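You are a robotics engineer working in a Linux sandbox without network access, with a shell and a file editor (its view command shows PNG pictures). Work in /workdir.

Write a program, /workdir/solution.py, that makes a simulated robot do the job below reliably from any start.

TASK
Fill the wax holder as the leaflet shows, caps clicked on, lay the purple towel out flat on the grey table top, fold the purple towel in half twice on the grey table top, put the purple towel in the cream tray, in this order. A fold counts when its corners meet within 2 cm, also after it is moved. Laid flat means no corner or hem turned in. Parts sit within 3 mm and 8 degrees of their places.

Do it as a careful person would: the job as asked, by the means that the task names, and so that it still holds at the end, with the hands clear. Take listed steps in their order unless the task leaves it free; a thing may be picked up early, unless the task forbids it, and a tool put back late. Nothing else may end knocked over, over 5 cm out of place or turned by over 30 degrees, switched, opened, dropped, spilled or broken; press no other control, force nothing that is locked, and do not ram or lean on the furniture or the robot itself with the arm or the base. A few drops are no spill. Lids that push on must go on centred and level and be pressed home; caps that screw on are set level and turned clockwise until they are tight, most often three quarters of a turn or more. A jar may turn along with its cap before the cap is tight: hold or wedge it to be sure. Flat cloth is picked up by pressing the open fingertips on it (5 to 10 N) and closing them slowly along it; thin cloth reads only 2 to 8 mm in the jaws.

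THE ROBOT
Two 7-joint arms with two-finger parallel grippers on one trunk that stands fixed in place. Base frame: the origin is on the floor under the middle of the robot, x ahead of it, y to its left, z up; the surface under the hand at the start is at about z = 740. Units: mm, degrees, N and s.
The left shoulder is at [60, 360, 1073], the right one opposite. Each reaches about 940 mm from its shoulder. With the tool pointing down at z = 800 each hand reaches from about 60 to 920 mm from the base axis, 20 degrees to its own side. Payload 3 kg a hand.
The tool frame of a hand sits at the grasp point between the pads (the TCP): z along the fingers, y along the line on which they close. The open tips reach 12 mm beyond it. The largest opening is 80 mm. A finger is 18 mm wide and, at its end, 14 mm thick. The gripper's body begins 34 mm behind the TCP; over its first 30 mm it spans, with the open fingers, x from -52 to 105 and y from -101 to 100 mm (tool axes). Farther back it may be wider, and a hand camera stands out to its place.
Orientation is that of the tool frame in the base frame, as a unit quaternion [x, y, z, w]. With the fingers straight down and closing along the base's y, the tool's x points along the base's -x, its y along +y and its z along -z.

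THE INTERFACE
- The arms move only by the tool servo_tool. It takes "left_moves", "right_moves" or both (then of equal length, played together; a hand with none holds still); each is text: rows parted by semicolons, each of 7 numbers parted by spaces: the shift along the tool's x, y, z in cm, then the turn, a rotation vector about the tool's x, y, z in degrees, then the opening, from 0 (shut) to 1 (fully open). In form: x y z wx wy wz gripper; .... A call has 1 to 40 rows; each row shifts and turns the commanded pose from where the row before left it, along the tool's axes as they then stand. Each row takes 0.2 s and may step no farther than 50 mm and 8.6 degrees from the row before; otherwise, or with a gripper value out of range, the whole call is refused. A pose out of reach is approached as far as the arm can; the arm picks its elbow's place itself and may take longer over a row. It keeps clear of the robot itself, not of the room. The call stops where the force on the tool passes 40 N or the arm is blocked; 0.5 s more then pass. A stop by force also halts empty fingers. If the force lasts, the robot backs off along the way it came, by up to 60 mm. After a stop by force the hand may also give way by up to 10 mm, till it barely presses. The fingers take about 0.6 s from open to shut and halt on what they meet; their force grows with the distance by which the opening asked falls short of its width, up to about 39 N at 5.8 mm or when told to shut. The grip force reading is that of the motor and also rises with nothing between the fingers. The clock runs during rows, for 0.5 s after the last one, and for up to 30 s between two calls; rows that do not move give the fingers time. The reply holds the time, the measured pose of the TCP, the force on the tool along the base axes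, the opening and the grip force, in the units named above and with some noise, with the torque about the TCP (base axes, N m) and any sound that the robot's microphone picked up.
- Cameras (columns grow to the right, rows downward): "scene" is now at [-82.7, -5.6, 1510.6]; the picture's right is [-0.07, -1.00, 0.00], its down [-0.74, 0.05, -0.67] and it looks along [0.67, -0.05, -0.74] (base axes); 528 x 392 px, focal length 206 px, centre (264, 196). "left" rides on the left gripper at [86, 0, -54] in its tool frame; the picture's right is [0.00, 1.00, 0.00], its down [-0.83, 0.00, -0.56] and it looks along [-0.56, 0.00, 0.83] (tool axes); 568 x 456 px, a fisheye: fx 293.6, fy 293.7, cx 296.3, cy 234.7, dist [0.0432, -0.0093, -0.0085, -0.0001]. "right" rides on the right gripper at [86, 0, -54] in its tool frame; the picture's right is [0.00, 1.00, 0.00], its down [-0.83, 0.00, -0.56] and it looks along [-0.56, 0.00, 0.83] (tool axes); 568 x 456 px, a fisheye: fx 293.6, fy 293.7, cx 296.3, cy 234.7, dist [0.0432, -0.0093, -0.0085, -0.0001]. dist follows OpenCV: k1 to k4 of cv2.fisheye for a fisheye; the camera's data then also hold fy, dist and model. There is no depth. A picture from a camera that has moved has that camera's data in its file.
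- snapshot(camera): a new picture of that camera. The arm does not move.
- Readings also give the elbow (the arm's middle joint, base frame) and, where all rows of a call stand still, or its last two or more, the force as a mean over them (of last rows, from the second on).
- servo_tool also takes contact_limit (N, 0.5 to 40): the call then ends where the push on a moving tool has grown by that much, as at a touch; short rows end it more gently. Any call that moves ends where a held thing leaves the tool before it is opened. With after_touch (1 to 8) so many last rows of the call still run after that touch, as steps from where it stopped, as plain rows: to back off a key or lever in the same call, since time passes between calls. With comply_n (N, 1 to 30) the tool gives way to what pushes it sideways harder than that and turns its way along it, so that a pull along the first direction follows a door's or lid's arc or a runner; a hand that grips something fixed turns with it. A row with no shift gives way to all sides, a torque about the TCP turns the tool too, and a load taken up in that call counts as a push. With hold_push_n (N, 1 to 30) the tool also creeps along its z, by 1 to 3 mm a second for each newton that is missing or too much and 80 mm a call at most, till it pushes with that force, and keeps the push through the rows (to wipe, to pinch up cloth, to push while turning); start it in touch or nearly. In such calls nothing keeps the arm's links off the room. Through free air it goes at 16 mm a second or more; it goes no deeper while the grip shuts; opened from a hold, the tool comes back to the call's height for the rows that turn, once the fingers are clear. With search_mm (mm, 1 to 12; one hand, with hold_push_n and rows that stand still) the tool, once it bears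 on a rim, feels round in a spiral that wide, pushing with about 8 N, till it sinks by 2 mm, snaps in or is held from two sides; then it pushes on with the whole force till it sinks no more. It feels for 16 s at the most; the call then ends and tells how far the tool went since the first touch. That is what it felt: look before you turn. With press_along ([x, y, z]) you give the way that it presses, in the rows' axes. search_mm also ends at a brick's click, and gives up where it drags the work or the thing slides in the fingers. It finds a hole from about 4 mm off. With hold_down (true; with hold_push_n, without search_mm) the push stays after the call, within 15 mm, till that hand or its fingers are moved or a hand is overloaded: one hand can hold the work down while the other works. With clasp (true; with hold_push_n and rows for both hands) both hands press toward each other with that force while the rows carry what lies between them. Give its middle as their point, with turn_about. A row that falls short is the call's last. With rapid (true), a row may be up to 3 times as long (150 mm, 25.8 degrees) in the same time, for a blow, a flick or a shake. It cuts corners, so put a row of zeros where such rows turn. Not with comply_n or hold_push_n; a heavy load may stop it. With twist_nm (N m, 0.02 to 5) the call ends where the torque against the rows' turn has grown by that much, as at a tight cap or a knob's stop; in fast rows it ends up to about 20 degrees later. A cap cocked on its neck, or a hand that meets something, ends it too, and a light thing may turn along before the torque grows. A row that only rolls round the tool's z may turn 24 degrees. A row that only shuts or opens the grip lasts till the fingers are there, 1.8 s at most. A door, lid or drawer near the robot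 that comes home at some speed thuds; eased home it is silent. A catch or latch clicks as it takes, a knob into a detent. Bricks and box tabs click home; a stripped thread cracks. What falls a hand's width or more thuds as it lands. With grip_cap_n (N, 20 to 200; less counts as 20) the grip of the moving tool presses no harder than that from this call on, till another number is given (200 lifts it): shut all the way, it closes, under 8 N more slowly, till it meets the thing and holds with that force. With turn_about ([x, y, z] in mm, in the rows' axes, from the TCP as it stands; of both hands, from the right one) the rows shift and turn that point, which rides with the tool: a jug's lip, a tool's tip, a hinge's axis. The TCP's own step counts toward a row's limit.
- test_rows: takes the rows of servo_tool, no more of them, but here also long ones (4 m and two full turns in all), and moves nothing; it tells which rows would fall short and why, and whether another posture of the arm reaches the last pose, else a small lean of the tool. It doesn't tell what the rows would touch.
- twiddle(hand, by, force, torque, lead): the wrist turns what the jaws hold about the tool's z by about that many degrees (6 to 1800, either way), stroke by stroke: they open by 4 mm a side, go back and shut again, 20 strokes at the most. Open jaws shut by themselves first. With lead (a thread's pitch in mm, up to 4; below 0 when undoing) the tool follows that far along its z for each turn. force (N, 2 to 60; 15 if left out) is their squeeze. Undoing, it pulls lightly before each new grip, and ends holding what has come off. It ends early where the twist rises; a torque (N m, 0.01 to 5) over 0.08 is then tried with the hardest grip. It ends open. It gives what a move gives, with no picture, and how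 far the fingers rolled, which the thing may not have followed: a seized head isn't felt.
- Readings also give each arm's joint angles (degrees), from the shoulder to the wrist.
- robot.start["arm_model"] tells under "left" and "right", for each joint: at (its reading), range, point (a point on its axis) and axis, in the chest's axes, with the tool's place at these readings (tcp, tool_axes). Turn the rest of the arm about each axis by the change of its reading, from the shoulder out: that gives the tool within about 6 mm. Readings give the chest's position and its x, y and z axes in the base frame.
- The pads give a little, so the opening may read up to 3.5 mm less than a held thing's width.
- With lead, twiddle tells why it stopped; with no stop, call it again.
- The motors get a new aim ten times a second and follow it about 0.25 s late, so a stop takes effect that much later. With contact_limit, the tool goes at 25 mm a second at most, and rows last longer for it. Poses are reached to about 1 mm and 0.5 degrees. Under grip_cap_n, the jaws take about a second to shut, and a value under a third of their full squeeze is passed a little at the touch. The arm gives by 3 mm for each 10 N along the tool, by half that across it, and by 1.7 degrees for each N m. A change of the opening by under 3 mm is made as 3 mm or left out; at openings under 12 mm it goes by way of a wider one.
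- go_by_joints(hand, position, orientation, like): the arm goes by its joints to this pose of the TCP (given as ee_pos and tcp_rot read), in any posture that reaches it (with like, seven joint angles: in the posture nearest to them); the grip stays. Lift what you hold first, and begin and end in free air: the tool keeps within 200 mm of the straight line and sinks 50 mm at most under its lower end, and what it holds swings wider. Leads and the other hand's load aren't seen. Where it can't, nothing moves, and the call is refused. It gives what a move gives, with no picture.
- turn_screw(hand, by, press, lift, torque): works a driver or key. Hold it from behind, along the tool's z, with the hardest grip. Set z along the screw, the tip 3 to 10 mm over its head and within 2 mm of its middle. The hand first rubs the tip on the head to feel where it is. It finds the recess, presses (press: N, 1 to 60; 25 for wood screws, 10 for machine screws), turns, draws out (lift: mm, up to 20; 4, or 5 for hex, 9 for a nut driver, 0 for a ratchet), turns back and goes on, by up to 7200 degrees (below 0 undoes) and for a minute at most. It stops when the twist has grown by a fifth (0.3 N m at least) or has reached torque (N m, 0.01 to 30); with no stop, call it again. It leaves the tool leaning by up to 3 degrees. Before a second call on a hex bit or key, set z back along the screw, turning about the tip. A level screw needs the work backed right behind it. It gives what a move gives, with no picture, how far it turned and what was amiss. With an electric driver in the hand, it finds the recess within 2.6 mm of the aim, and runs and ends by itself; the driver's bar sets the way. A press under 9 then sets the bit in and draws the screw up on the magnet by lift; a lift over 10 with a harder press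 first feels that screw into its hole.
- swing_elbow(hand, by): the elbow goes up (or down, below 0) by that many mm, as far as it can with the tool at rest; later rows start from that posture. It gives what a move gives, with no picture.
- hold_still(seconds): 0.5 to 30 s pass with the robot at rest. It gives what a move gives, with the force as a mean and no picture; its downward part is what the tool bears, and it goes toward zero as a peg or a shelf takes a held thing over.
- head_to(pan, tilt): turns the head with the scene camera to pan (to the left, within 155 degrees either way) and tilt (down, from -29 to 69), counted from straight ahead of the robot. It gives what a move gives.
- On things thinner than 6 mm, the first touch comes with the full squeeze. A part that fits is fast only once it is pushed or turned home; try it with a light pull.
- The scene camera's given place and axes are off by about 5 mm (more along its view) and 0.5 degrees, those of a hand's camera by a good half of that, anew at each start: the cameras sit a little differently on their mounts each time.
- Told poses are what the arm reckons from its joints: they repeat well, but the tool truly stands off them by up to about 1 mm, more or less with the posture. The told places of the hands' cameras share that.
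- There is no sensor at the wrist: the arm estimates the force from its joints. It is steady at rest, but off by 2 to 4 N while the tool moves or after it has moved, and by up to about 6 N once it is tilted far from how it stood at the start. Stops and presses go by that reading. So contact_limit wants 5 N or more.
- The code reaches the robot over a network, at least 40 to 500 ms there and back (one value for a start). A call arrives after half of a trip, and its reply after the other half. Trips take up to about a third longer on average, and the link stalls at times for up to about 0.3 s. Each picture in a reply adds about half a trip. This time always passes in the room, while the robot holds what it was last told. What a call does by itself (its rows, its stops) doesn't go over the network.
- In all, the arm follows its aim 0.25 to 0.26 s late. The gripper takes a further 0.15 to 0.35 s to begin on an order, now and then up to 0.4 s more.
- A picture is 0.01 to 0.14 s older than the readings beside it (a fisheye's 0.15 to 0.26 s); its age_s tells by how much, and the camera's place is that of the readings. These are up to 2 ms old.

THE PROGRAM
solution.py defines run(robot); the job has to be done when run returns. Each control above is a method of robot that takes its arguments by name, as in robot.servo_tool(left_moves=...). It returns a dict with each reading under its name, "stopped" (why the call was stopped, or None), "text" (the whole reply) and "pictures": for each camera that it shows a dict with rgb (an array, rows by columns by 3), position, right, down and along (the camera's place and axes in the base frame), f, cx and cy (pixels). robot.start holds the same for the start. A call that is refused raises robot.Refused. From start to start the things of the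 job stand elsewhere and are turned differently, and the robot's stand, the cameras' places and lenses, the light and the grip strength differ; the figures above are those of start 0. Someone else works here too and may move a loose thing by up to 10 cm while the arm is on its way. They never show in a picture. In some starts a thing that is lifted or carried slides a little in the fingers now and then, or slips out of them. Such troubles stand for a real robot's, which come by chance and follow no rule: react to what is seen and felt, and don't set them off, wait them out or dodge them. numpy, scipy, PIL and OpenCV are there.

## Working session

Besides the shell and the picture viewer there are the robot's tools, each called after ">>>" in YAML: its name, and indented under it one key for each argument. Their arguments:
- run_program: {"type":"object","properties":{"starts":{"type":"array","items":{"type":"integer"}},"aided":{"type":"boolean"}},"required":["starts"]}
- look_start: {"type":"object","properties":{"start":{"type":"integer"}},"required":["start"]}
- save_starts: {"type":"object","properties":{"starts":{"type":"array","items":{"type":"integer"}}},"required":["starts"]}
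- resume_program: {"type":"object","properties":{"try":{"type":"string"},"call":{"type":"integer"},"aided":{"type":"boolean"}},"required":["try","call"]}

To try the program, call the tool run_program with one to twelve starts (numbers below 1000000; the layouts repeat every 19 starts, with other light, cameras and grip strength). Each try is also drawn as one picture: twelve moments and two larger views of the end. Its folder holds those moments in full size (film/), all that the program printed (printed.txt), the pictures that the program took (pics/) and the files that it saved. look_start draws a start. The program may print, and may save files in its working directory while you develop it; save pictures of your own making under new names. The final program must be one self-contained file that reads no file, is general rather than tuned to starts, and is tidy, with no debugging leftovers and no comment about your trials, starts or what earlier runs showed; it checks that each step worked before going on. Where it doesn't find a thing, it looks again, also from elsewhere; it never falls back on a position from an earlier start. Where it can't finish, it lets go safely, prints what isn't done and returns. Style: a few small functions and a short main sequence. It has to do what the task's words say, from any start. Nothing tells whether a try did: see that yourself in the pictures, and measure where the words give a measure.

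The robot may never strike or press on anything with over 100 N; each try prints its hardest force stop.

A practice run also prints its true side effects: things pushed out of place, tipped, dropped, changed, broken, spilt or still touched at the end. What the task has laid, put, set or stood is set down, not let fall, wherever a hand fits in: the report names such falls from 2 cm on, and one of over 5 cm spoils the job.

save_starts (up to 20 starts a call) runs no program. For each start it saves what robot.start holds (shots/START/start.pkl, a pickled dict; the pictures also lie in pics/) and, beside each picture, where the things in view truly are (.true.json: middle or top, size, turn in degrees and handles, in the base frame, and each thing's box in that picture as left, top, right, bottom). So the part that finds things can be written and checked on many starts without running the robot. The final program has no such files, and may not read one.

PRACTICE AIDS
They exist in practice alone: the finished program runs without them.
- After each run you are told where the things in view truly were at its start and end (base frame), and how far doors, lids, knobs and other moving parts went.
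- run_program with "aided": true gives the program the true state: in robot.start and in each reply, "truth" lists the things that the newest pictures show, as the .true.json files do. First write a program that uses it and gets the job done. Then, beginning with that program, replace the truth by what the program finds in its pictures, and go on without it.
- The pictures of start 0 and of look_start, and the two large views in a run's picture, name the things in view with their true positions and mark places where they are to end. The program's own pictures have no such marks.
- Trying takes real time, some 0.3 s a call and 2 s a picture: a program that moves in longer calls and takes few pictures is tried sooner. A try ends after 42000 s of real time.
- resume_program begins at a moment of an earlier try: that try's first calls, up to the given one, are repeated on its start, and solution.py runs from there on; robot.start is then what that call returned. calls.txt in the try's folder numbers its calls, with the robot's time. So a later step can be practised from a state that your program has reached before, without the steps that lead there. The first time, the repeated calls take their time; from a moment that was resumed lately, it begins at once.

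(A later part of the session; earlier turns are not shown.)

View /workdir/dev/a.png

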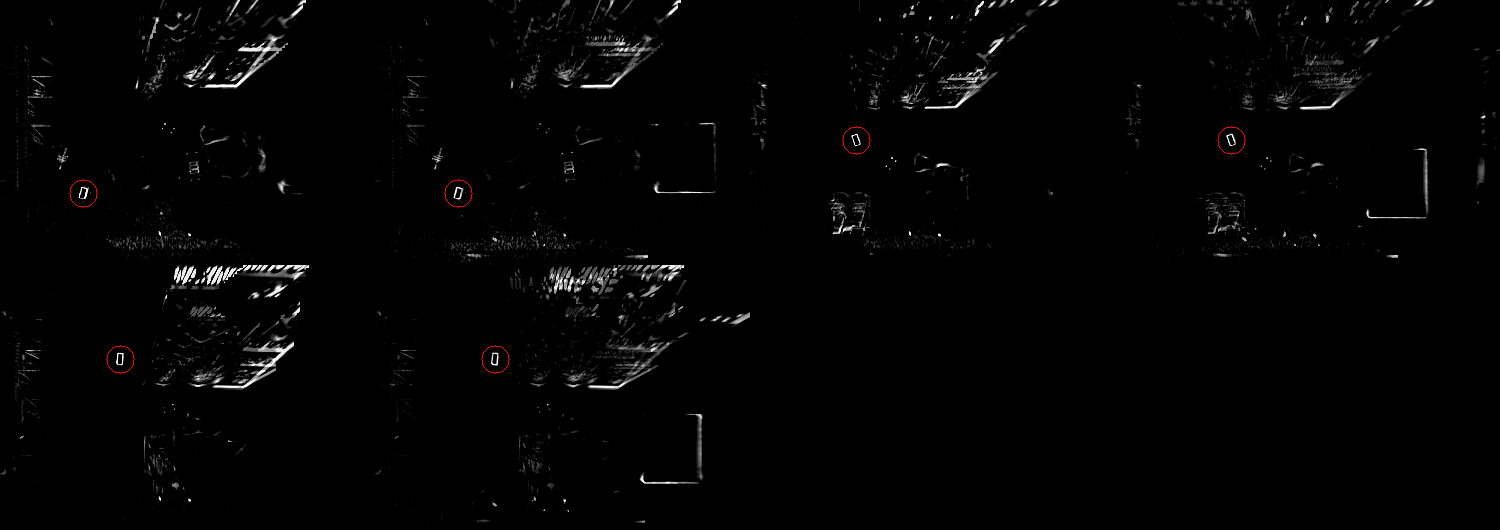

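```bash
cd /workdir && ls -la . src dev && wc -l src/*.py && cat src/a_core.py
```

```text
.:
total 112
drwxr-xr-x  8 agent agent  4096 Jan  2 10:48 .
drwxr-xr-x 22 root  root   4096 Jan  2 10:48 ..
drwxr-xr-x  2 agent agent  4096 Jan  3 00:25 dev
drwxr-xr-x  2 agent agent  4096 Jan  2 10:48 pics
drwxr-xr-x 78 agent agent  4096 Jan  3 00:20 runs
drwxr-xr-x 21 agent agent  4096 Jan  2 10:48 shots
-rw-r--r--  1 agent agent 81045 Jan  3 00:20 solution.py
drwxr-xr-x  2 agent agent  4096 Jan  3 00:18 src
drwxr-xr-x  3 agent agent  4096 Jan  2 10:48 start0

dev:
total 7136
drwxr-xr-x 2 agent agent    4096 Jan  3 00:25 .
drwxr-xr-x 8 agent agent    4096 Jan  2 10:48 ..
-rw-r--r-- 1 agent agent  145262 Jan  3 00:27 a.png
-rw-r--r-- 1 agent agent 2221156 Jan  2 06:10 b.png
-rw-r--r-- 1 agent agent     209 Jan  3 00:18 b.sh
-rw-r--r-- 1 agent agent    5322 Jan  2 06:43 base.py
-rw-r--r-- 1 agent agent    6160 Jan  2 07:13 cl.py
-rw-r--r-- 1 agent agent     975 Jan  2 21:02 data.py
-rw-r--r-- 1 agent agent     687 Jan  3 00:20 drop.py
-rw-r--r-- 1 agent agent     996 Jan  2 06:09 e1.py
-rw-r--r-- 1 agent agent    2146 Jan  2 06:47 e10.py
-rw-r--r-- 1 agent agent    2623 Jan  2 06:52 e11.py
-rw-r--r-- 1 agent agent    2382 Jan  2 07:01 e12.py
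-rw-r--r-- 1 agent agent     291 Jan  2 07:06 e13.py
-rw-r--r-- 1 agent agent     102 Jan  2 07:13 e14.py
-rw-r--r-- 1 agent agent     956 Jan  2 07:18 e15.py
-rw-r--r-- 1 agent agent    2645 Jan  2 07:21 e16.py
-rw-r--r-- 1 agent agent    6563 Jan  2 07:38 e17.py
-rw-r--r-- 1 agent agent    1002 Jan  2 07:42 e18.py
-rw-r--r-- 1 agent agent    1146 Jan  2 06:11 e2.py
-rw-r--r-- 1 agent agent     734 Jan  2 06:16 e3.py
-rw-r--r-- 1 agent agent    1494 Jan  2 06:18 e4.py
-rw-r--r-- 1 agent agent    1684 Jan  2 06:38 e5.py
-rw-r--r-- 1 agent agent    1631 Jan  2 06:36 e6.py
-rw-r--r-- 1 agent agent    1092 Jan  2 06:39 e7.py
-rw-r--r-- 1 agent agent     823 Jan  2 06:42 e8.py
-rw-r--r-- 1 agent agent    1465 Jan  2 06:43 e9.py
-rw-r--r-- 1 agent agent     371 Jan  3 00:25 fallen.py
-rw-r--r-- 1 agent agent    1056 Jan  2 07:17 geo.py
-rw-r--r-- 1 agent agent    1853 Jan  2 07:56 hook.py
-rw-r--r-- 1 agent agent     768 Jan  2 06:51 layouts.py
-rw-r--r-- 1 agent agent     993 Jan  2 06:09 m1.py
-rw-r--r-- 1 agent agent     540 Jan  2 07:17 m2.py
-rw-r--r-- 1 agent agent     625 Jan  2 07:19 m3.py
-rw-r--r-- 1 agent agent    1131 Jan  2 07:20 m4.py
-rw-r--r-- 1 agent agent    1323 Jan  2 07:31 m5.py
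-rw-r--r-- 1 agent agent     948 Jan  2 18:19 main1.py
-rw-r--r-- 1 agent agent      91 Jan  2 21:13 main2.py
-rw-r--r-- 1 agent agent    1705 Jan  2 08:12 p1.py
-rw-r--r-- 1 agent agent     889 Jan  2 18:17 p2.py
-rw-r--r-- 1 agent agent    1909 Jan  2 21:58 run1.py
-rw-r--r-- 1 agent agent 2497924 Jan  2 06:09 sc0.png
-rw-r--r-- 1 agent agent 2213530 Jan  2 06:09 sc10.png
-rw-r--r-- 1 agent agent     788 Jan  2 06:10 sheet.py
-rw-r--r-- 1 agent agent     460 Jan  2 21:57 show.py
-rw-r--r-- 1 agent agent     270 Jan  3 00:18 t.sh
-rw-r--r-- 1 agent agent    1271 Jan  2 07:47 truthy.py
-rw-r--r-- 1 agent agent    1893 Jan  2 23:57 tw.py
-rw-r--r-- 1 agent agent    1214 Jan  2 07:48 v1.py
-rw-r--r-- 1 agent agent    2376 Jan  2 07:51 v2.py
-rw-r--r-- 1 agent agent     915 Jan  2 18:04 v3.py
-rw-r--r-- 1 agent agent    1833 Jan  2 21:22 x1.py
-rw-r--r-- 1 agent agent     918 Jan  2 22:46 x2.py
-rw-r--r-- 1 agent agent     395 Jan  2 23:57 x3.py
-rw-r--r-- 1 agent agent     695 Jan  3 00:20 x4.py

src:
total 100
drwxr-xr-x 2 agent agent  4096 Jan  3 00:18 .
drwxr-xr-x 8 agent agent  4096 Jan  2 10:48 ..
-rw-r--r-- 1 agent agent  8581 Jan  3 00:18 a_core.py
-rw-r--r-- 1 agent agent  6100 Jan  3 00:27 b_things.py
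-rw-r--r-- 1 agent agent 13841 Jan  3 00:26 c_vision.py
-rw-r--r-- 1 agent agent  6726 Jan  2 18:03 d_plan.py
-rw-r--r-- 1 agent agent 19239 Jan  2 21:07 e_holder.py
-rw-r--r-- 1 agent agent  3146 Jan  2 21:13 f_sight.py
-rw-r--r-- 1 agent agent  9509 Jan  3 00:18 f_towel.py
-rw-r--r-- 1 agent agent  7014 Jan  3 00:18 f_wfold.py
-rw-r--r-- 1 agent agent   951 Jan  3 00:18 g_main.py
  227 src/a_core.py
  122 src/b_things.py
  258 src/c_vision.py
  125 src/d_plan.py
  405 src/e_holder.py
   64 src/f_sight.py
  203 src/f_towel.py
  131 src/f_wfold.py
   30 src/g_main.py
 1565 total
"""Fill the wax holder, then lay the towel flat, fold it twice and put it in the tray.

Lengths are in mm and angles in degrees, in the robot's base frame.
"""
from collections import namedtuple
from contextlib import contextmanager
from functools import lru_cache
from itertools import product

import cv2
import numpy as np
from scipy import ndimage
from scipy.spatial import cKDTree
from scipy.spatial.transform import Rotation

TABLE = 740.0
TABLE_SIZE = np.array([730.0, 1380.0])
ABOVE_PARTS = 884.0
HIGH = 1060.0  # the fingers clear all that stands on the table
UP = np.array([0.0, 0.0, 1.0])
DOWN = Rotation.from_quat([0, 1, 0, 0])
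SIDE = {"left": 1, "right": -1}
OTHER = {"left": "right", "right": "left"}
SHOULDER = {hand: np.array([60.0, 360.0 * side, 1073.0]) for hand, side in SIDE.items()}
PLAIN_POSTURE = [0, 0, 0, 130, 0, 55, 0]


class Failed(Exception):
    """A step that could not be done."""


class Surprise(Exception):
    """Something is not as it was last seen; a fresh look may put it right."""


@contextmanager
def looking_again():
    """Give up the steps in hand at a surprise, and say why."""
    try:
        yield
    except Surprise as surprise:
        print("looking again:", surprise)


# ---------------------------------------------------------------- geometry

def about(axis, angle):
    return Rotation.from_euler(axis, angle, degrees=True)


def facing(yaw=0.0, tilt=0.0, roll=0.0):
    """Fingers down and turned by yaw; tilt swings them away from the camera, roll to the tool's y."""
    return about("z", yaw) * DOWN * about("y", -tilt) * about("x", -roll)


def unit(v):
    return np.asarray(v, float) / (np.linalg.norm(v) + 1e-12)


def at(xy, z):
    return np.array([xy[0], xy[1], z], float)


def heading(v):
    return np.degrees(np.arctan2(v[1], v[0]))


def wrap(angle, period=360.0):
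    return (angle + period / 2) % period - period / 2


class Pose(namedtuple("Pose", "pos rot")):
    """A frame: where its origin is and how it is turned."""

    def __mul__(self, other):
        return Pose(self.apply(other.pos), self.rot * other.rot)

    def apply(self, points):
        return self.pos + np.asarray(points, float) @ self.rot.as_matrix().T

    def inv(self):
        return Pose(-self.rot.inv().apply(self.pos), self.rot.inv())

    def raised(self, by):
        return Pose(self.pos + by * UP, self.rot)

    def tilt(self):
        return np.degrees(np.arccos(np.clip(self.rot.apply(UP)[2], -1, 1)))


def standing(x, y, yaw=0.0, z=TABLE):
    return Pose(np.array([x, y, z], float), about("z", yaw))


def nudge(change):
    """The frame for a shift in mm and a turn in degrees."""
    return Pose(np.array(change[:3], float), Rotation.from_rotvec(change[3:], degrees=True))


def lean_and_yaw(hand, pos, rot):
    """Split an orientation into a lean and the yaw that lies within the wrist's range."""
    axis = rot.apply(UP)
    lean = np.cross(-UP, axis)
    lean *= np.arctan2(np.linalg.norm(lean), -axis[2]) / (np.linalg.norm(lean) + 1e-12)
    yaw = heading((Rotation.from_rotvec(-lean) * rot).apply([-1, 0, 0]))
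    middle = heading(pos - SHOULDER[hand]) - 45 * SIDE[hand]
    return lean, middle + wrap(yaw - middle)


# ---------------------------------------------------------------- arms

Way = namedtuple("Way", "pos rot opening", defaults=(None, None, None))


def path(hand, start, ways, step, turn, least_rows=1):
    """Poses, one for each row, that lead from the start through the ways."""
    poses = [start]
    for way in ways:
        last = poses[-1]
        way = Way(*(old if new is None else new for old, new in zip(last, way)))
        lean, yaw = lean_and_yaw(hand, last.pos, last.rot)
        to_lean, to_yaw = lean_and_yaw(hand, way.pos, way.rot)
        angle = abs(to_yaw - yaw) + np.degrees(np.linalg.norm(to_lean - lean))
        rows = int(np.ceil(max(np.linalg.norm(way.pos - last.pos) / step, angle / turn, least_rows)))
        for s in np.arange(1, rows + 1) / rows:
            rot = Rotation.from_rotvec(lean + s * (to_lean - lean)) * facing(yaw + s * (to_yaw - yaw))
            poses.append(Way(last.pos + s * (way.pos - last.pos), rot, way.opening))
    return poses[1:]


class Rig:
    """The robot, with its latest readings and the corrections for its hand cameras."""

    def __init__(self, robot):
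        self.robot = robot
        self.now = robot.start
        self.opening = {hand: self.width(hand) for hand in SIDE}
        self.mount = {hand: np.zeros(6) for hand in SIDE}

    def pos(self, hand):
        return np.array(self.now[hand + "_ee_pos"], float)

    def rot(self, hand):
        return Rotation.from_quat(self.now[hand + "_tcp_rot"])

    def width(self, hand):
        return self.now[hand + "_grip_width"]

    def holds(self, hand):
        """Whether the jaws were told to shut and have something between them."""
        return self.opening[hand] == 0 and 0.8 < self.width(hand) < 50

    def tool(self, hand):
        return Pose(self.pos(hand), self.rot(hand))

    def heard(self, sound):
        return any(line.startswith("heard") and sound in line for line in self.now["text"].splitlines())

    def wait(self, seconds):
        self.now = self.robot.hold_still(seconds=seconds)

    def look(self, hand):
        self.wait(0.5)
        picture = self.robot.snapshot(camera=hand)["pictures"][hand]
        return View(picture, self.tool(hand), self.width(hand), self.mount[hand])

    def paths(self, ways, step, turn):
        """For each hand the poses that lead through its ways; the hands arrive at each way together."""
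        poses = {hand: [Way(*self.tool(hand), self.opening[hand])] for hand in ways}
        for stops in zip(*ways.values()):
            rows = max(len(path(hand, poses[hand][-1], [stop], step, turn)) for hand, stop in zip(ways, stops))
            for hand, stop in zip(ways, stops):
                poses[hand] += path(hand, poses[hand][-1], [stop], step, turn, rows)
        return {hand: poses[hand][1:] for hand in ways}

    def rows(self, hand, poses):
        pos, rot, rows = self.pos(hand), self.rot(hand), []
        for pose in poses:
            shift = rot.inv().apply(pose.pos - pos) / 10
            turn = (rot.inv() * pose.rot).as_rotvec(degrees=True)
            rows.append(" ".join("%.4f" % v for v in (*shift, *turn, np.clip(pose.opening / 80, 0, 1))))
            pos, rot = pose.pos, pose.rot
        return "; ".join(rows)

    def move(self, ways, step=40, turn=8, **limits):
        """Play the ways of one or both hands; tell whether all of them were reached."""
        goals = self.paths(ways, step, turn)
        for first in range(0, max(map(len, goals.values())), 40):
            part = {hand: poses[first:first + 40] for hand, poses in goals.items()}
            self.now = self.robot.servo_tool(
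                **{hand + "_moves": self.rows(hand, part[hand]) for hand in part}, **limits)
            self.opening.update({hand: part[hand][-1].opening for hand in part})
            if self.now["stopped"] or not all(self.near(hand, part[hand][-1]) for hand in part):
                return False
        return True

    def near(self, hand, pose):
        off = (self.rot(hand).inv() * pose.rot).magnitude()
        return np.linalg.norm(self.pos(hand) - pose.pos) < 8 and np.degrees(off) < 4

    def stay(self, hands, opening=None, rows=1, **limits):
        """Rows that stand still, to work the jaws or to press."""
        for hand in hands:
            self.opening[hand] = self.opening[hand] if opening is None else opening
        self.now = self.robot.servo_tool(**{
            hand + "_moves": "; ".join(["0 0 0 0 0 0 %.4f" % min(self.opening[hand] / 80, 1)] * rows)
            for hand in hands}, **limits)
        return not self.now["stopped"]

    def can(self, hand, ways):
        """Whether the arm could follow the ways from its present posture."""
        rows = self.rows(hand, self.paths({hand: ways}, 400, 90)[hand])
        try:
            return "fall short" not in self.robot.test_rows(**{hand + "_moves": rows})["text"]
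        except self.robot.Refused:
            return False

    def wound(self, hand):
        """Whether the elbow has wandered far from its plain posture."""
        return abs(self.now[hand + "_joint angles"][2]) > 30

    def unwind(self, hand):
        try:
            self.now = self.robot.go_by_joints(hand=hand, position=self.pos(hand).tolist(), like=PLAIN_POSTURE,
                                               orientation=self.rot(hand).as_quat().tolist())
        except self.robot.Refused:
            pass
```

```bash
cd /workdir && cat src/b_things.py src/c_vision.py
```

```text
# ---------------------------------------------------------------- things

def box(length, width, x=0.0, y=0.0):
    return np.array([[1, 1], [-1, 1], [-1, -1], [1, -1]]) * [length / 2, width / 2] + [x, y]


def disc(diameter, x=0.0, y=0.0):
    angles = np.radians(np.arange(0, 360, 11.25))
    return np.c_[np.cos(angles), np.sin(angles)] * diameter / 2 + [x, y]


def between(start, end, spacing):
    count = int(np.ceil(np.linalg.norm(end - start) / spacing))
    return start + (np.arange(count)[:, None] + 0.5) / count * (end - start)


class Solid:
    """A convex body of one colour, drawn between an outline at its foot and one at its top."""

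    def __init__(self, colour, outline, foot, top, taper=(1, 1), lean=0):
        self.colour, self.outline, self.foot, self.top, self.taper = colour, outline, foot, top, taper
        count, middle = len(outline), outline.mean(0)
        low = np.c_[outline, [foot] * count]
        high = np.c_[middle + (outline - middle) * taper + [lean, 0], [top] * count]
        walls = np.cross(np.roll(low, -1, 0) - low, high - low)
        self.normals = np.r_[walls / np.linalg.norm(walls, axis=1)[:, None], [-UP, UP]]
        self.offsets = (self.normals * np.r_[low, low[:1], high[:1]]).sum(1)
        self.corners = np.r_[low, high]
        edges = [edge for i in range(count) for edge in (
            (low[i - 1], low[i], (i - 1) % count, count), (high[i - 1], high[i], (i - 1) % count, count + 1),
            (low[i], high[i], (i - 1) % count, i))]
        spacing = max(4, np.ptp(outline) / 50)
        marks = [(point, a, b) for start, end, a, b in edges for point in between(start, end, spacing)]
        self.marks = np.array([mark[0] for mark in marks])
        self.faces = np.array([mark[1:] for mark in marks])

    def shifted(self, by):
        return Solid(self.colour, self.outline + by[:2], self.foot + by[2], self.top + by[2], self.taper)

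    def depth(self, points):
        """How far the points lie inside."""
        return (self.offsets - points @ self.normals.T).min(-1)

    def blocks(self, eye, points):
        """Whether the body stands between the eye and each point."""
        rate = (points - eye) @ self.normals.T
        share = (self.offsets - 0.3 - self.normals @ eye) / np.where(abs(rate) < 1e-9, 1e-9, rate)
        return np.where(rate < 0, share, 0).max(1) < np.where(rate > 0, share, 1).min(1).clip(max=1)


class Kind:
    """A sort of thing: its solids, the heights to grip it at and the other ways it may lie."""

    def __init__(self, name, solids, grips=(), falls=()):
        self.name, self.solids, self.grips = name, solids, grips
        self.hollow, self.in_shade = name.endswith("cap"), self
        self.height = max(solid.top for solid in solids)
        self.round = len(solids[0].outline) > 4
        self.spins = range(0, 360, 15 if self.round else 180)
        self.skin = thinned(np.concatenate([np.r_[s.corners, s.marks, faces_of(s)] for s in solids]))
        self.middle = self.height / 2 * UP
        self.rests = [standing(0, 0)] + [self.resting(rot) for rot in falls]

    def resting(self, rot):
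        return Pose(at(-rot.apply(self.solids[0].corners.mean(0)), TABLE - rot.apply(self.skin)[:, 2].min()), rot)


def faces_of(solid):
    """Points spread over the walls of a solid."""
    low, high = np.split(solid.corners, 2)
    rings = [low + s * (high - low) for s in np.linspace(0, 1, int((solid.top - solid.foot) / 14) + 2)]
    return np.concatenate([between(ring[i - 1], ring[i], 14) for ring in rings for i in range(len(ring))])


def thinned(points):
    return points[np.sort(np.unique(np.round(points / 7), axis=0, return_index=True)[1])]


def cartridge(colour):
    solids = [Solid(colour, box(43.4, 22.6), 0.3, 100), Solid("white", box(39.5, 18), 100, 114),
              Solid(colour, box(34, 11), 114, 120, (1, 0.6))]
    return Kind(colour + " cartridge", solids, (93, 99), (ON_FACE, ON_SIDE))


ON_FACE, ON_SIDE, UPSIDE_DOWN = about("x", 90), about("y", 90), about("x", 180)
HOLES = [box(46.4, 25.4, -36, 32), box(46.4, 25.4, 36, 32), disc(36.4, -36, -26), disc(46.4, 36, -26)]
HOLDER = Kind("holder", [Solid("wood", box(148, 124), 0, 34)] + [Solid("dark", hole, 33, 34) for hole in HOLES])
YELLOW, PINK = cartridge("yellow"), cartridge("pink")
TALC = Kind("talc shaker", [Solid("blue", disc(44), 1.5, 70), Solid("white", disc(37.5), 70, 81)], (60, 66, 83), (ON_FACE,))
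OIL = Kind("oil bottle", [Solid("green", disc(33.5), 1.5, 64), Solid(None, disc(33.5), 64, 80, (0.5, 0.5)),
                          Solid("green", disc(20), 80, 96)], (92,), (ON_FACE,))
TALC_CAP = Kind("talc cap", [Solid("blue", disc(44), 0, 16.5)], (14,), (ON_FACE,))
CAP = Kind("cartridge cap", [Solid("white", box(44, 23), 0, 26)], (16, 19), (ON_FACE, ON_SIDE))
CAP.in_shade = Kind("cartridge cap", [Solid("shaded", box(44, 23), 0, 26)])
CAP.rim = Kind("rim", [Solid("rim", box(42.5, 21.5), 0, 26)])
CAP.rim.rests = [CAP.resting(UPSIDE_DOWN)]
TALC_CAP.rim = Kind("rim", [Solid("rim", disc(42.5), 0, 16.5)])
TRAY = Kind("tray", [Solid("white", box(275, 235), 0, 28)])
LEAFLET = Kind("leaflet", [Solid("white", box(193, 420), 0, 265, (0.02, 1), 54)])

# The leaflet's steps: each part with its place in the holder's frame.
STEPS = [(YELLOW, (-36, 32, 6)), (PINK, (36, 32, 6)), (TALC, (36, -26, 6)), (OIL, (-36, -26, 6)),
         (TALC_CAP, (36, -26, 76)), (CAP, (-36, 32, 106)), (CAP, (36, 32, 106))]

# The hand as boxes (lowest corner, highest corner) in the tool frame: palm, back, camera, wrist.
BODY = np.array([[[-22, -102, -112], [22, 102, -34]], [[-52, -18, -86], [0, 18, -44]],
                 [[0, -22, -100], [106, 22, -37]], [[-55, -90, -230], [55, 90, -104]]], float)


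def fingers(opening):
    half = opening / 2
    one = np.array([[[-9, half, -6], [9, half + 14, 12]], [[-11, half + 4, -34], [11, half + 27, -6]]])
    return np.concatenate([one, np.sort(one * [1, -1, 1], axis=1)])


def block(low, high):
    return Solid(None, box(*(high - low)[:2], *(high + low)[:2] / 2), low[2], high[2])


HAND = Kind("hand", [block(low - 8, high + 8) for low, high in BODY])


# ---------------------------------------------------------------- seeing

# Middle of the hue, its tolerance and the least saturation.
HUES = {"yellow": (42, 13, 0.62), "wood": (30, 14, 0.33), "pink": (344, 20, 0.25),
        "green": (132, 35, 0.25), "blue": (210, 20, 0.25), "purple": (268, 26, 0.18)}
LIT_FROM_ABOVE = ("white", "dark")
CELL = 4.0
GRID = np.stack(np.meshgrid(np.arange(140, 1200, CELL), np.arange(-700, 800, CELL), indexing="ij"), -1)
LEVELS = (8, 22, 40, 62, 88)
ON_TABLE = np.array([30, 30, 0, 0, 0, 30])
MOUNT_SLACK = np.array([3, 3, 6, 0.3, 0.3, 0.3])


def sample(image, pixels):
    flat = pixels.reshape(-1, pixels.shape[-2], 2).astype(np.float32)
    values = cv2.remap(image, flat, None, cv2.INTER_LINEAR, borderMode=cv2.BORDER_REPLICATE)
    return values.reshape(pixels.shape[:-1] + image.shape[2:])


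def light_of(rgb):
    """The colour cast of a picture and the brightness of what is grey in it."""
    pixels, cast = rgb[::3, ::3][rgb[::3, ::3].max(2) > 45], 1
    hues = pixels / pixels.mean(1, keepdims=True)
    for tolerance in (0.24, 0.18, 0.14):
        spread = np.ptp(hues / cast, axis=1)
        grey = spread < max(tolerance, np.percentile(spread, 20))
        cast = np.median(hues[grey], axis=0)
    return cast, np.median(pixels[grey])


class View:
    """A picture from a hand's camera; mount is the correction of the camera's told place."""

    def __init__(self, picture, tool, opening, mount):
        self.lens, self.tool, self.mount, self.maps = picture, tool, mount, {}
        axes = np.array([picture["right"], picture["down"], picture["along"]], float)
        self.told = Pose(np.array(picture["position"], float), Rotation.from_matrix(axes.T))
        self.hand = [block(low - [1, 1, 0], high + 1) for low, high in [BODY[0], *fingers(opening + 2)]]
        rgb = picture["rgb"].astype(np.float32)
        soft = cv2.GaussianBlur(rgb, (0, 0), 0.9)
        cast, self.level = light_of(soft)
        self.rgb, self.soft = rgb / cast, soft / cast

    def camera(self, change=np.zeros(6)):
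        return self.told * nudge(self.mount + change)

    def project(self, points, change=np.zeros(6)):
        local = self.camera(change).inv().apply(points)
        radius = np.hypot(local[..., 0], local[..., 1]) + 1e-9
        angle = np.arctan2(radius, local[..., 2]).clip(max=1.3)
        scale = angle * np.polyval([*self.lens["dist"][::-1], 1], angle ** 2) / radius
        focal, centre = [self.lens["f"], self.lens["fy"]], [self.lens["cx"], self.lens["cy"]]
        return local[..., :2] * scale[..., None] * focal + centre

    def sees(self, points, things=()):
        """Whether each point is in the picture and hidden neither by the hand nor by the things."""
        pixels, eye = self.project(points), self.camera().pos
        seen = ((pixels > 5) & (pixels < np.array(self.rgb.shape[1::-1]) - 6)).all(1)
        seen &= np.linalg.norm(pixels - [self.lens["cx"], self.lens["cy"]], axis=1) < 1.03 * self.lens["f"]
        for solids, pose in [(self.hand, self.tool)] + [(kind.solids, pose) for kind, pose in things]:
            into = pose.inv()
            for solid in solids:
                seen[seen] = ~solid.blocks(into.apply(eye), into.apply(points[seen]))
        return seen

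    def likeness(self, colour):
        """How much each pixel has of a colour: about 0 on the table and 1 on a thing of that colour."""
        if colour not in self.maps:
            low, high = self.soft.min(2), self.soft.max(2)
            if colour in ("dark", "shaded"):
                value = -np.log(high + 8) / 0.45
            elif colour == "rim":
                value = cv2.morphologyEx(np.log(high + 8), cv2.MORPH_TOPHAT, np.ones((7, 7))) / 0.2 - 0.2
            elif colour == "grey":
                value = (high - low < 0.1 * high + 2) & (abs(np.log((high + 1) / self.level) + 0.1) < 0.5)
            elif colour == "white":
                around = cv2.medianBlur(high.clip(0, 255).astype(np.uint8), 131)
                value = (np.log((low + 8) / (np.minimum(around, self.level) + 8)) / 0.45).clip(0)
            else:
                middle, tolerance, least = HUES[colour]
                hue = cv2.cvtColor(self.soft, cv2.COLOR_RGB2HSV)[..., 0]
                value = (2.5 * (1 - abs(wrap(hue - middle)) / tolerance)).clip(0, 1)
                value *= (((high - low) / (high + 4) - least) / 0.2 + 0.5).clip(0, 1)
            self.maps[colour] = value.astype(np.float32)
        return self.maps[colour]

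    def level_plane(self, grid, height):
        """Where a grid's points at a height above the table are in the picture, and which are seen."""
        key = (*grid[0, 0], height)
        if key not in self.maps:
            points = np.dstack([grid, np.full(grid.shape[:2], TABLE + height)])
            seen = self.sees(points[1::3, 1::3].reshape(-1, 3)).reshape(points[1::3, 1::3].shape[:2])
            seen = cv2.resize(seen.astype(np.uint8), grid.shape[1::-1], interpolation=cv2.INTER_NEAREST)
            self.maps[key] = self.project(points), seen
        return self.maps[key]


def evidence(views, colour, height):
    """The mean likeness that the views give to the grid's points at a height."""
    total, count = 0, 0
    for view in views:
        pixels, seen = view.level_plane(GRID, height)
        total, count = total + seen * sample(view.likeness(colour), pixels).clip(max=1.4), count + seen
    return (total / np.maximum(count, 1.5)).astype(np.float32)


def outline_in(view, solid, pose, things):
    """The marks on a solid's outline that a view shows, and the outward direction at each in the picture."""
    eye = pose.inv().apply(view.camera().pos)
    shown = solid.normals @ eye > solid.offsets
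    if solid.colour in LIT_FROM_ABOVE:
        shown &= pose.rot.apply(solid.normals)[:, 2] > 0.3
    if solid.colour == "rim":
        shown &= solid.normals[:, 2] < -0.9
    first, second = shown[solid.faces].T
    chosen = np.flatnonzero(first != second)
    chosen = chosen[view.sees(pose.apply(solid.marks[chosen]), things)]
    marks, faces = solid.marks[chosen], solid.faces[chosen]
    one, other = solid.normals[faces[:, 0]], solid.normals[faces[:, 1]]
    run = np.cross(one, other) * np.where(first[chosen], 1, -1)[:, None]
    along = view.project(pose.apply(marks + run)) - view.project(pose.apply(marks))
    return marks, along[:, ::-1] * [-1, 1] / np.linalg.norm(along, axis=1)[:, None]


def find_edges(view, colour, pixels, outward, reach):
    """Look along the outward directions for where a colour ends: how far off, and how plainly."""
    steps = np.arange(-reach - 2.5, reach + 2.6, 0.5)
    line = pixels[:, None] + steps[:, None] * outward[:, None]
    likeness = sample(view.likeness(colour), line)
    drop = (likeness[:, 1:-9] - likeness[:, 9:-1] + likeness[:, 3:-7] - likeness[:, 7:-3]) / 1.7
    drop = abs(drop) if colour == "shaded" else likeness[:, 5:-5] / 2 if colour == "rim" else drop
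    best = (drop * (1 - 0.4 * (steps[5:-5] / reach) ** 2)).argmax(1)
    index = np.arange(len(best))
    window = sample(view.rgb, line)[index[:, None], best[:, None] + np.arange(11)]
    inside, outside = window[:, :2].mean(1, keepdims=True), window[:, -2:].mean(1, keepdims=True)
    share = ((window - outside) * (inside - outside)).sum(2) / (((inside - outside) ** 2).sum(2) + 1e-6)
    off = steps[best + 5] + (share.sum(1) / 2 - 2.75).clip(-2, 2) * (colour != "rim")
    return off, (drop[index, best] / 0.4 - 0.25).clip(0, 1)


def matches(views, kind, pose, things, reach):
    """For each view and solid: its marks, their outward directions, the edges found and their weights."""
    found = []
    for view, solid in product(views, [solid for solid in kind.solids if solid.colour]):
        marks, outward = outline_in(view, solid, pose, [(kind, pose), *things])
        if len(marks):
            pixels = view.project(pose.apply(marks))
            off, weight = find_edges(view, solid.colour, pixels, outward, reach)
            found.append((view, marks, outward, pixels + off[:, None] * outward, weight))
    return found


def misses(found, pose, change=np.zeros(6)):
    return np.concatenate([((view.project(pose.apply(marks), change) - edges) * outward).sum(1)
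                           for view, marks, outward, edges, _ in found])


Fit = namedtuple("Fit", "pose score seen")


def fit(views, kind, pose, things=(), slack=ON_TABLE, frame=None, reaches=(12, 8, 4, 2), calibrate=False):
    """Draw a thing's pose to the edges in the views, within the slack along and about a frame's axes.

    The score is the share of its visible outline that meets an edge; seen counts the marks on that outline.
    """
    frame = frame or Pose(pose.apply(kind.middle), about("z", 0))
    slack = np.r_[slack, MOUNT_SLACK * calibrate]
    free, state, local = np.flatnonzero(slack), np.zeros(12), frame.inv() * pose

    def moved(by):
        return frame * nudge(by[:6]) * local

    for reach in reaches:
        found = matches(views, kind, moved(state), things, reach)
        if not found:
            return Fit(pose, 0.0, 0)
        plain = np.concatenate([match[-1] for match in found])
        miss = misses(found, moved(state), state[6:])
        slopes = np.array([misses(found, moved(state + step), (state + step)[6:]) - miss
                           for step in 0.1 * np.eye(12)[free]]).T / 0.1
        step, firmness = np.zeros(len(free)), 1 / slack[free] ** 2
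        for spread in reach * np.array([1, 0.5, 0.25, 0.25]):
            weight = plain / (1 + ((miss + slopes @ step) / spread) ** 2) / max(spread, 1.5) ** 2
            step = -np.linalg.solve(slopes.T * weight @ slopes + np.diag(firmness),
                                    slopes.T * weight @ miss + firmness * state[free])
        state[free] += step
    if calibrate:
        views[0].mount += state[6:]
    return Fit(moved(state), np.mean(plain * np.exp(-((miss + slopes @ step) / 1.6) ** 2)), len(plain))


def largest_patch(mask, grid):
    """The outline of the largest patch in a mask, as points of the mask's grid."""
    opened = cv2.morphologyEx(mask.astype(np.uint8), cv2.MORPH_OPEN, np.ones((3, 3)))
    outlines = cv2.findContours(opened, cv2.RETR_EXTERNAL, cv2.CHAIN_APPROX_NONE)[0]
    cells = max(outlines, key=cv2.contourArea, default=np.zeros((1, 1, 2), int))[:, 0]
    return grid[cells[:, 1], cells[:, 0]]


def table_corner(views):
    """The x of the table's near edge and the y of its left edge."""
    def first_step(grey):
        steps = [grey[i:i + 20].mean() / 2 + grey[i:i + 4].mean() - grey[i - 4:i].mean() for i in range(4, 130)]
        return 4 + int(np.argmax(steps))

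    grey = evidence(views, "grey", 0)
    row = first_step(grey[:, abs(GRID[0, :, 1] - 200) < 250].mean(1))
    return GRID[row, -1 - first_step(grey[row + 10:row + 80, ::-1].mean(0))] + [-CELL / 2, CELL / 2]


def guesses(views, kind, rest, room, count):
    """The likeliest poses of a thing that rests in a given way, where there is room for it."""
    body = kind.solids[0]
    top = rest.apply(body.corners)[:, 2].max() - TABLE
    heights = [h for h in LEVELS if h < top]
    if body.colour in ("white", "rim"):
        heights = heights[-1:] if top < 50 else heights[:1]
    half = int(np.linalg.norm(rest.apply(kind.skin)[:, :2], axis=1).max() / CELL) + 4
    patch = np.stack(np.mgrid[-half:half + 1, -half:half + 1], -1) * CELL
    layers = [evidence(views, body.colour, h) for h in heights]
    upright = rest.tilt() < 1
    yaws = np.arange(-90, 90, 4 if half > 25 else 15)
    if kind is LEAFLET or kind.round and upright:
        yaws = np.arange(-20, 21, 2) if kind is LEAFLET else [0]
    scores = np.zeros((len(yaws), *GRID.shape[:2]), np.float32)
    for (i, yaw), (height, layer) in product(enumerate(yaws), zip(heights, layers)):
        points = np.dstack([patch, np.full(patch.shape[:2], TABLE + height)])
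        shape = (body.depth((standing(0, 0, yaw, 0) * rest).inv().apply(points)) > 0).astype(np.uint8)
        inner, outer = shape - cv2.erode(shape, np.ones((7, 7))), cv2.dilate(shape, np.ones((7, 7))) - shape
        if kind is LEAFLET:
            inner[half:], outer[half:] = 0, 0
        scores[i] += cv2.filter2D(layer, -1, inner / inner.sum() - outer / outer.sum()) / len(heights)
    best = scores.max(0) * (room > 0.45 * np.ptp(rest.apply(body.corners)[:, :2], axis=0).min())
    peaks = np.argwhere((best == ndimage.maximum_filter(best, 9)) & (best > max(0.08, best.max() / 3)))
    turns = (0, 180) if body.colour == "wood" or not upright else (0,) if len(yaws) != 12 else (0, 30, -30, 90)
    for (i, j), turn in product(sorted(peaks, key=lambda peak: -best[tuple(peak)])[:count], turns):
        yield standing(*GRID[i, j], yaws[scores[:, i, j].argmax()] + turn, 0) * rest


def room_on_table(corner, things):
    """For each cell of the grid, how far it is from the table's edges and from the things."""
    area = (abs(GRID - corner - TABLE_SIZE * [0.5, -0.5]) < TABLE_SIZE / 2 + 10).all(2).astype(np.uint8)
    for kind, pose in things:
        cells = (pose.apply(kind.skin)[:, 1::-1] - GRID[0, 0, ::-1]) / CELL
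        cv2.fillConvexPoly(area, cv2.convexHull(np.round(cells).astype(np.int32)), 0)
    return ndimage.distance_transform_edt(area) * CELL


def search(views, kind, corner, things=(), count=3):
    """The best fit of a thing that lies anywhere on the table, clear of the other things."""
    room = room_on_table(corner, things)
    fits = [fit(views, kind, pose, things, reaches=(12, 8, 4))
            for rest in kind.rests for pose in guesses(views, kind, rest, room, count)]
    fits = sorted((found for found in fits if found.seen >= 20), key=lambda found: -found.score)[:4]
    fits = [fit(views, kind, found.pose, things, reaches=(6, 3, 2)) for found in fits]
    return max(fits, key=lambda found: found.score, default=Fit(None, 0.0, 0))
```

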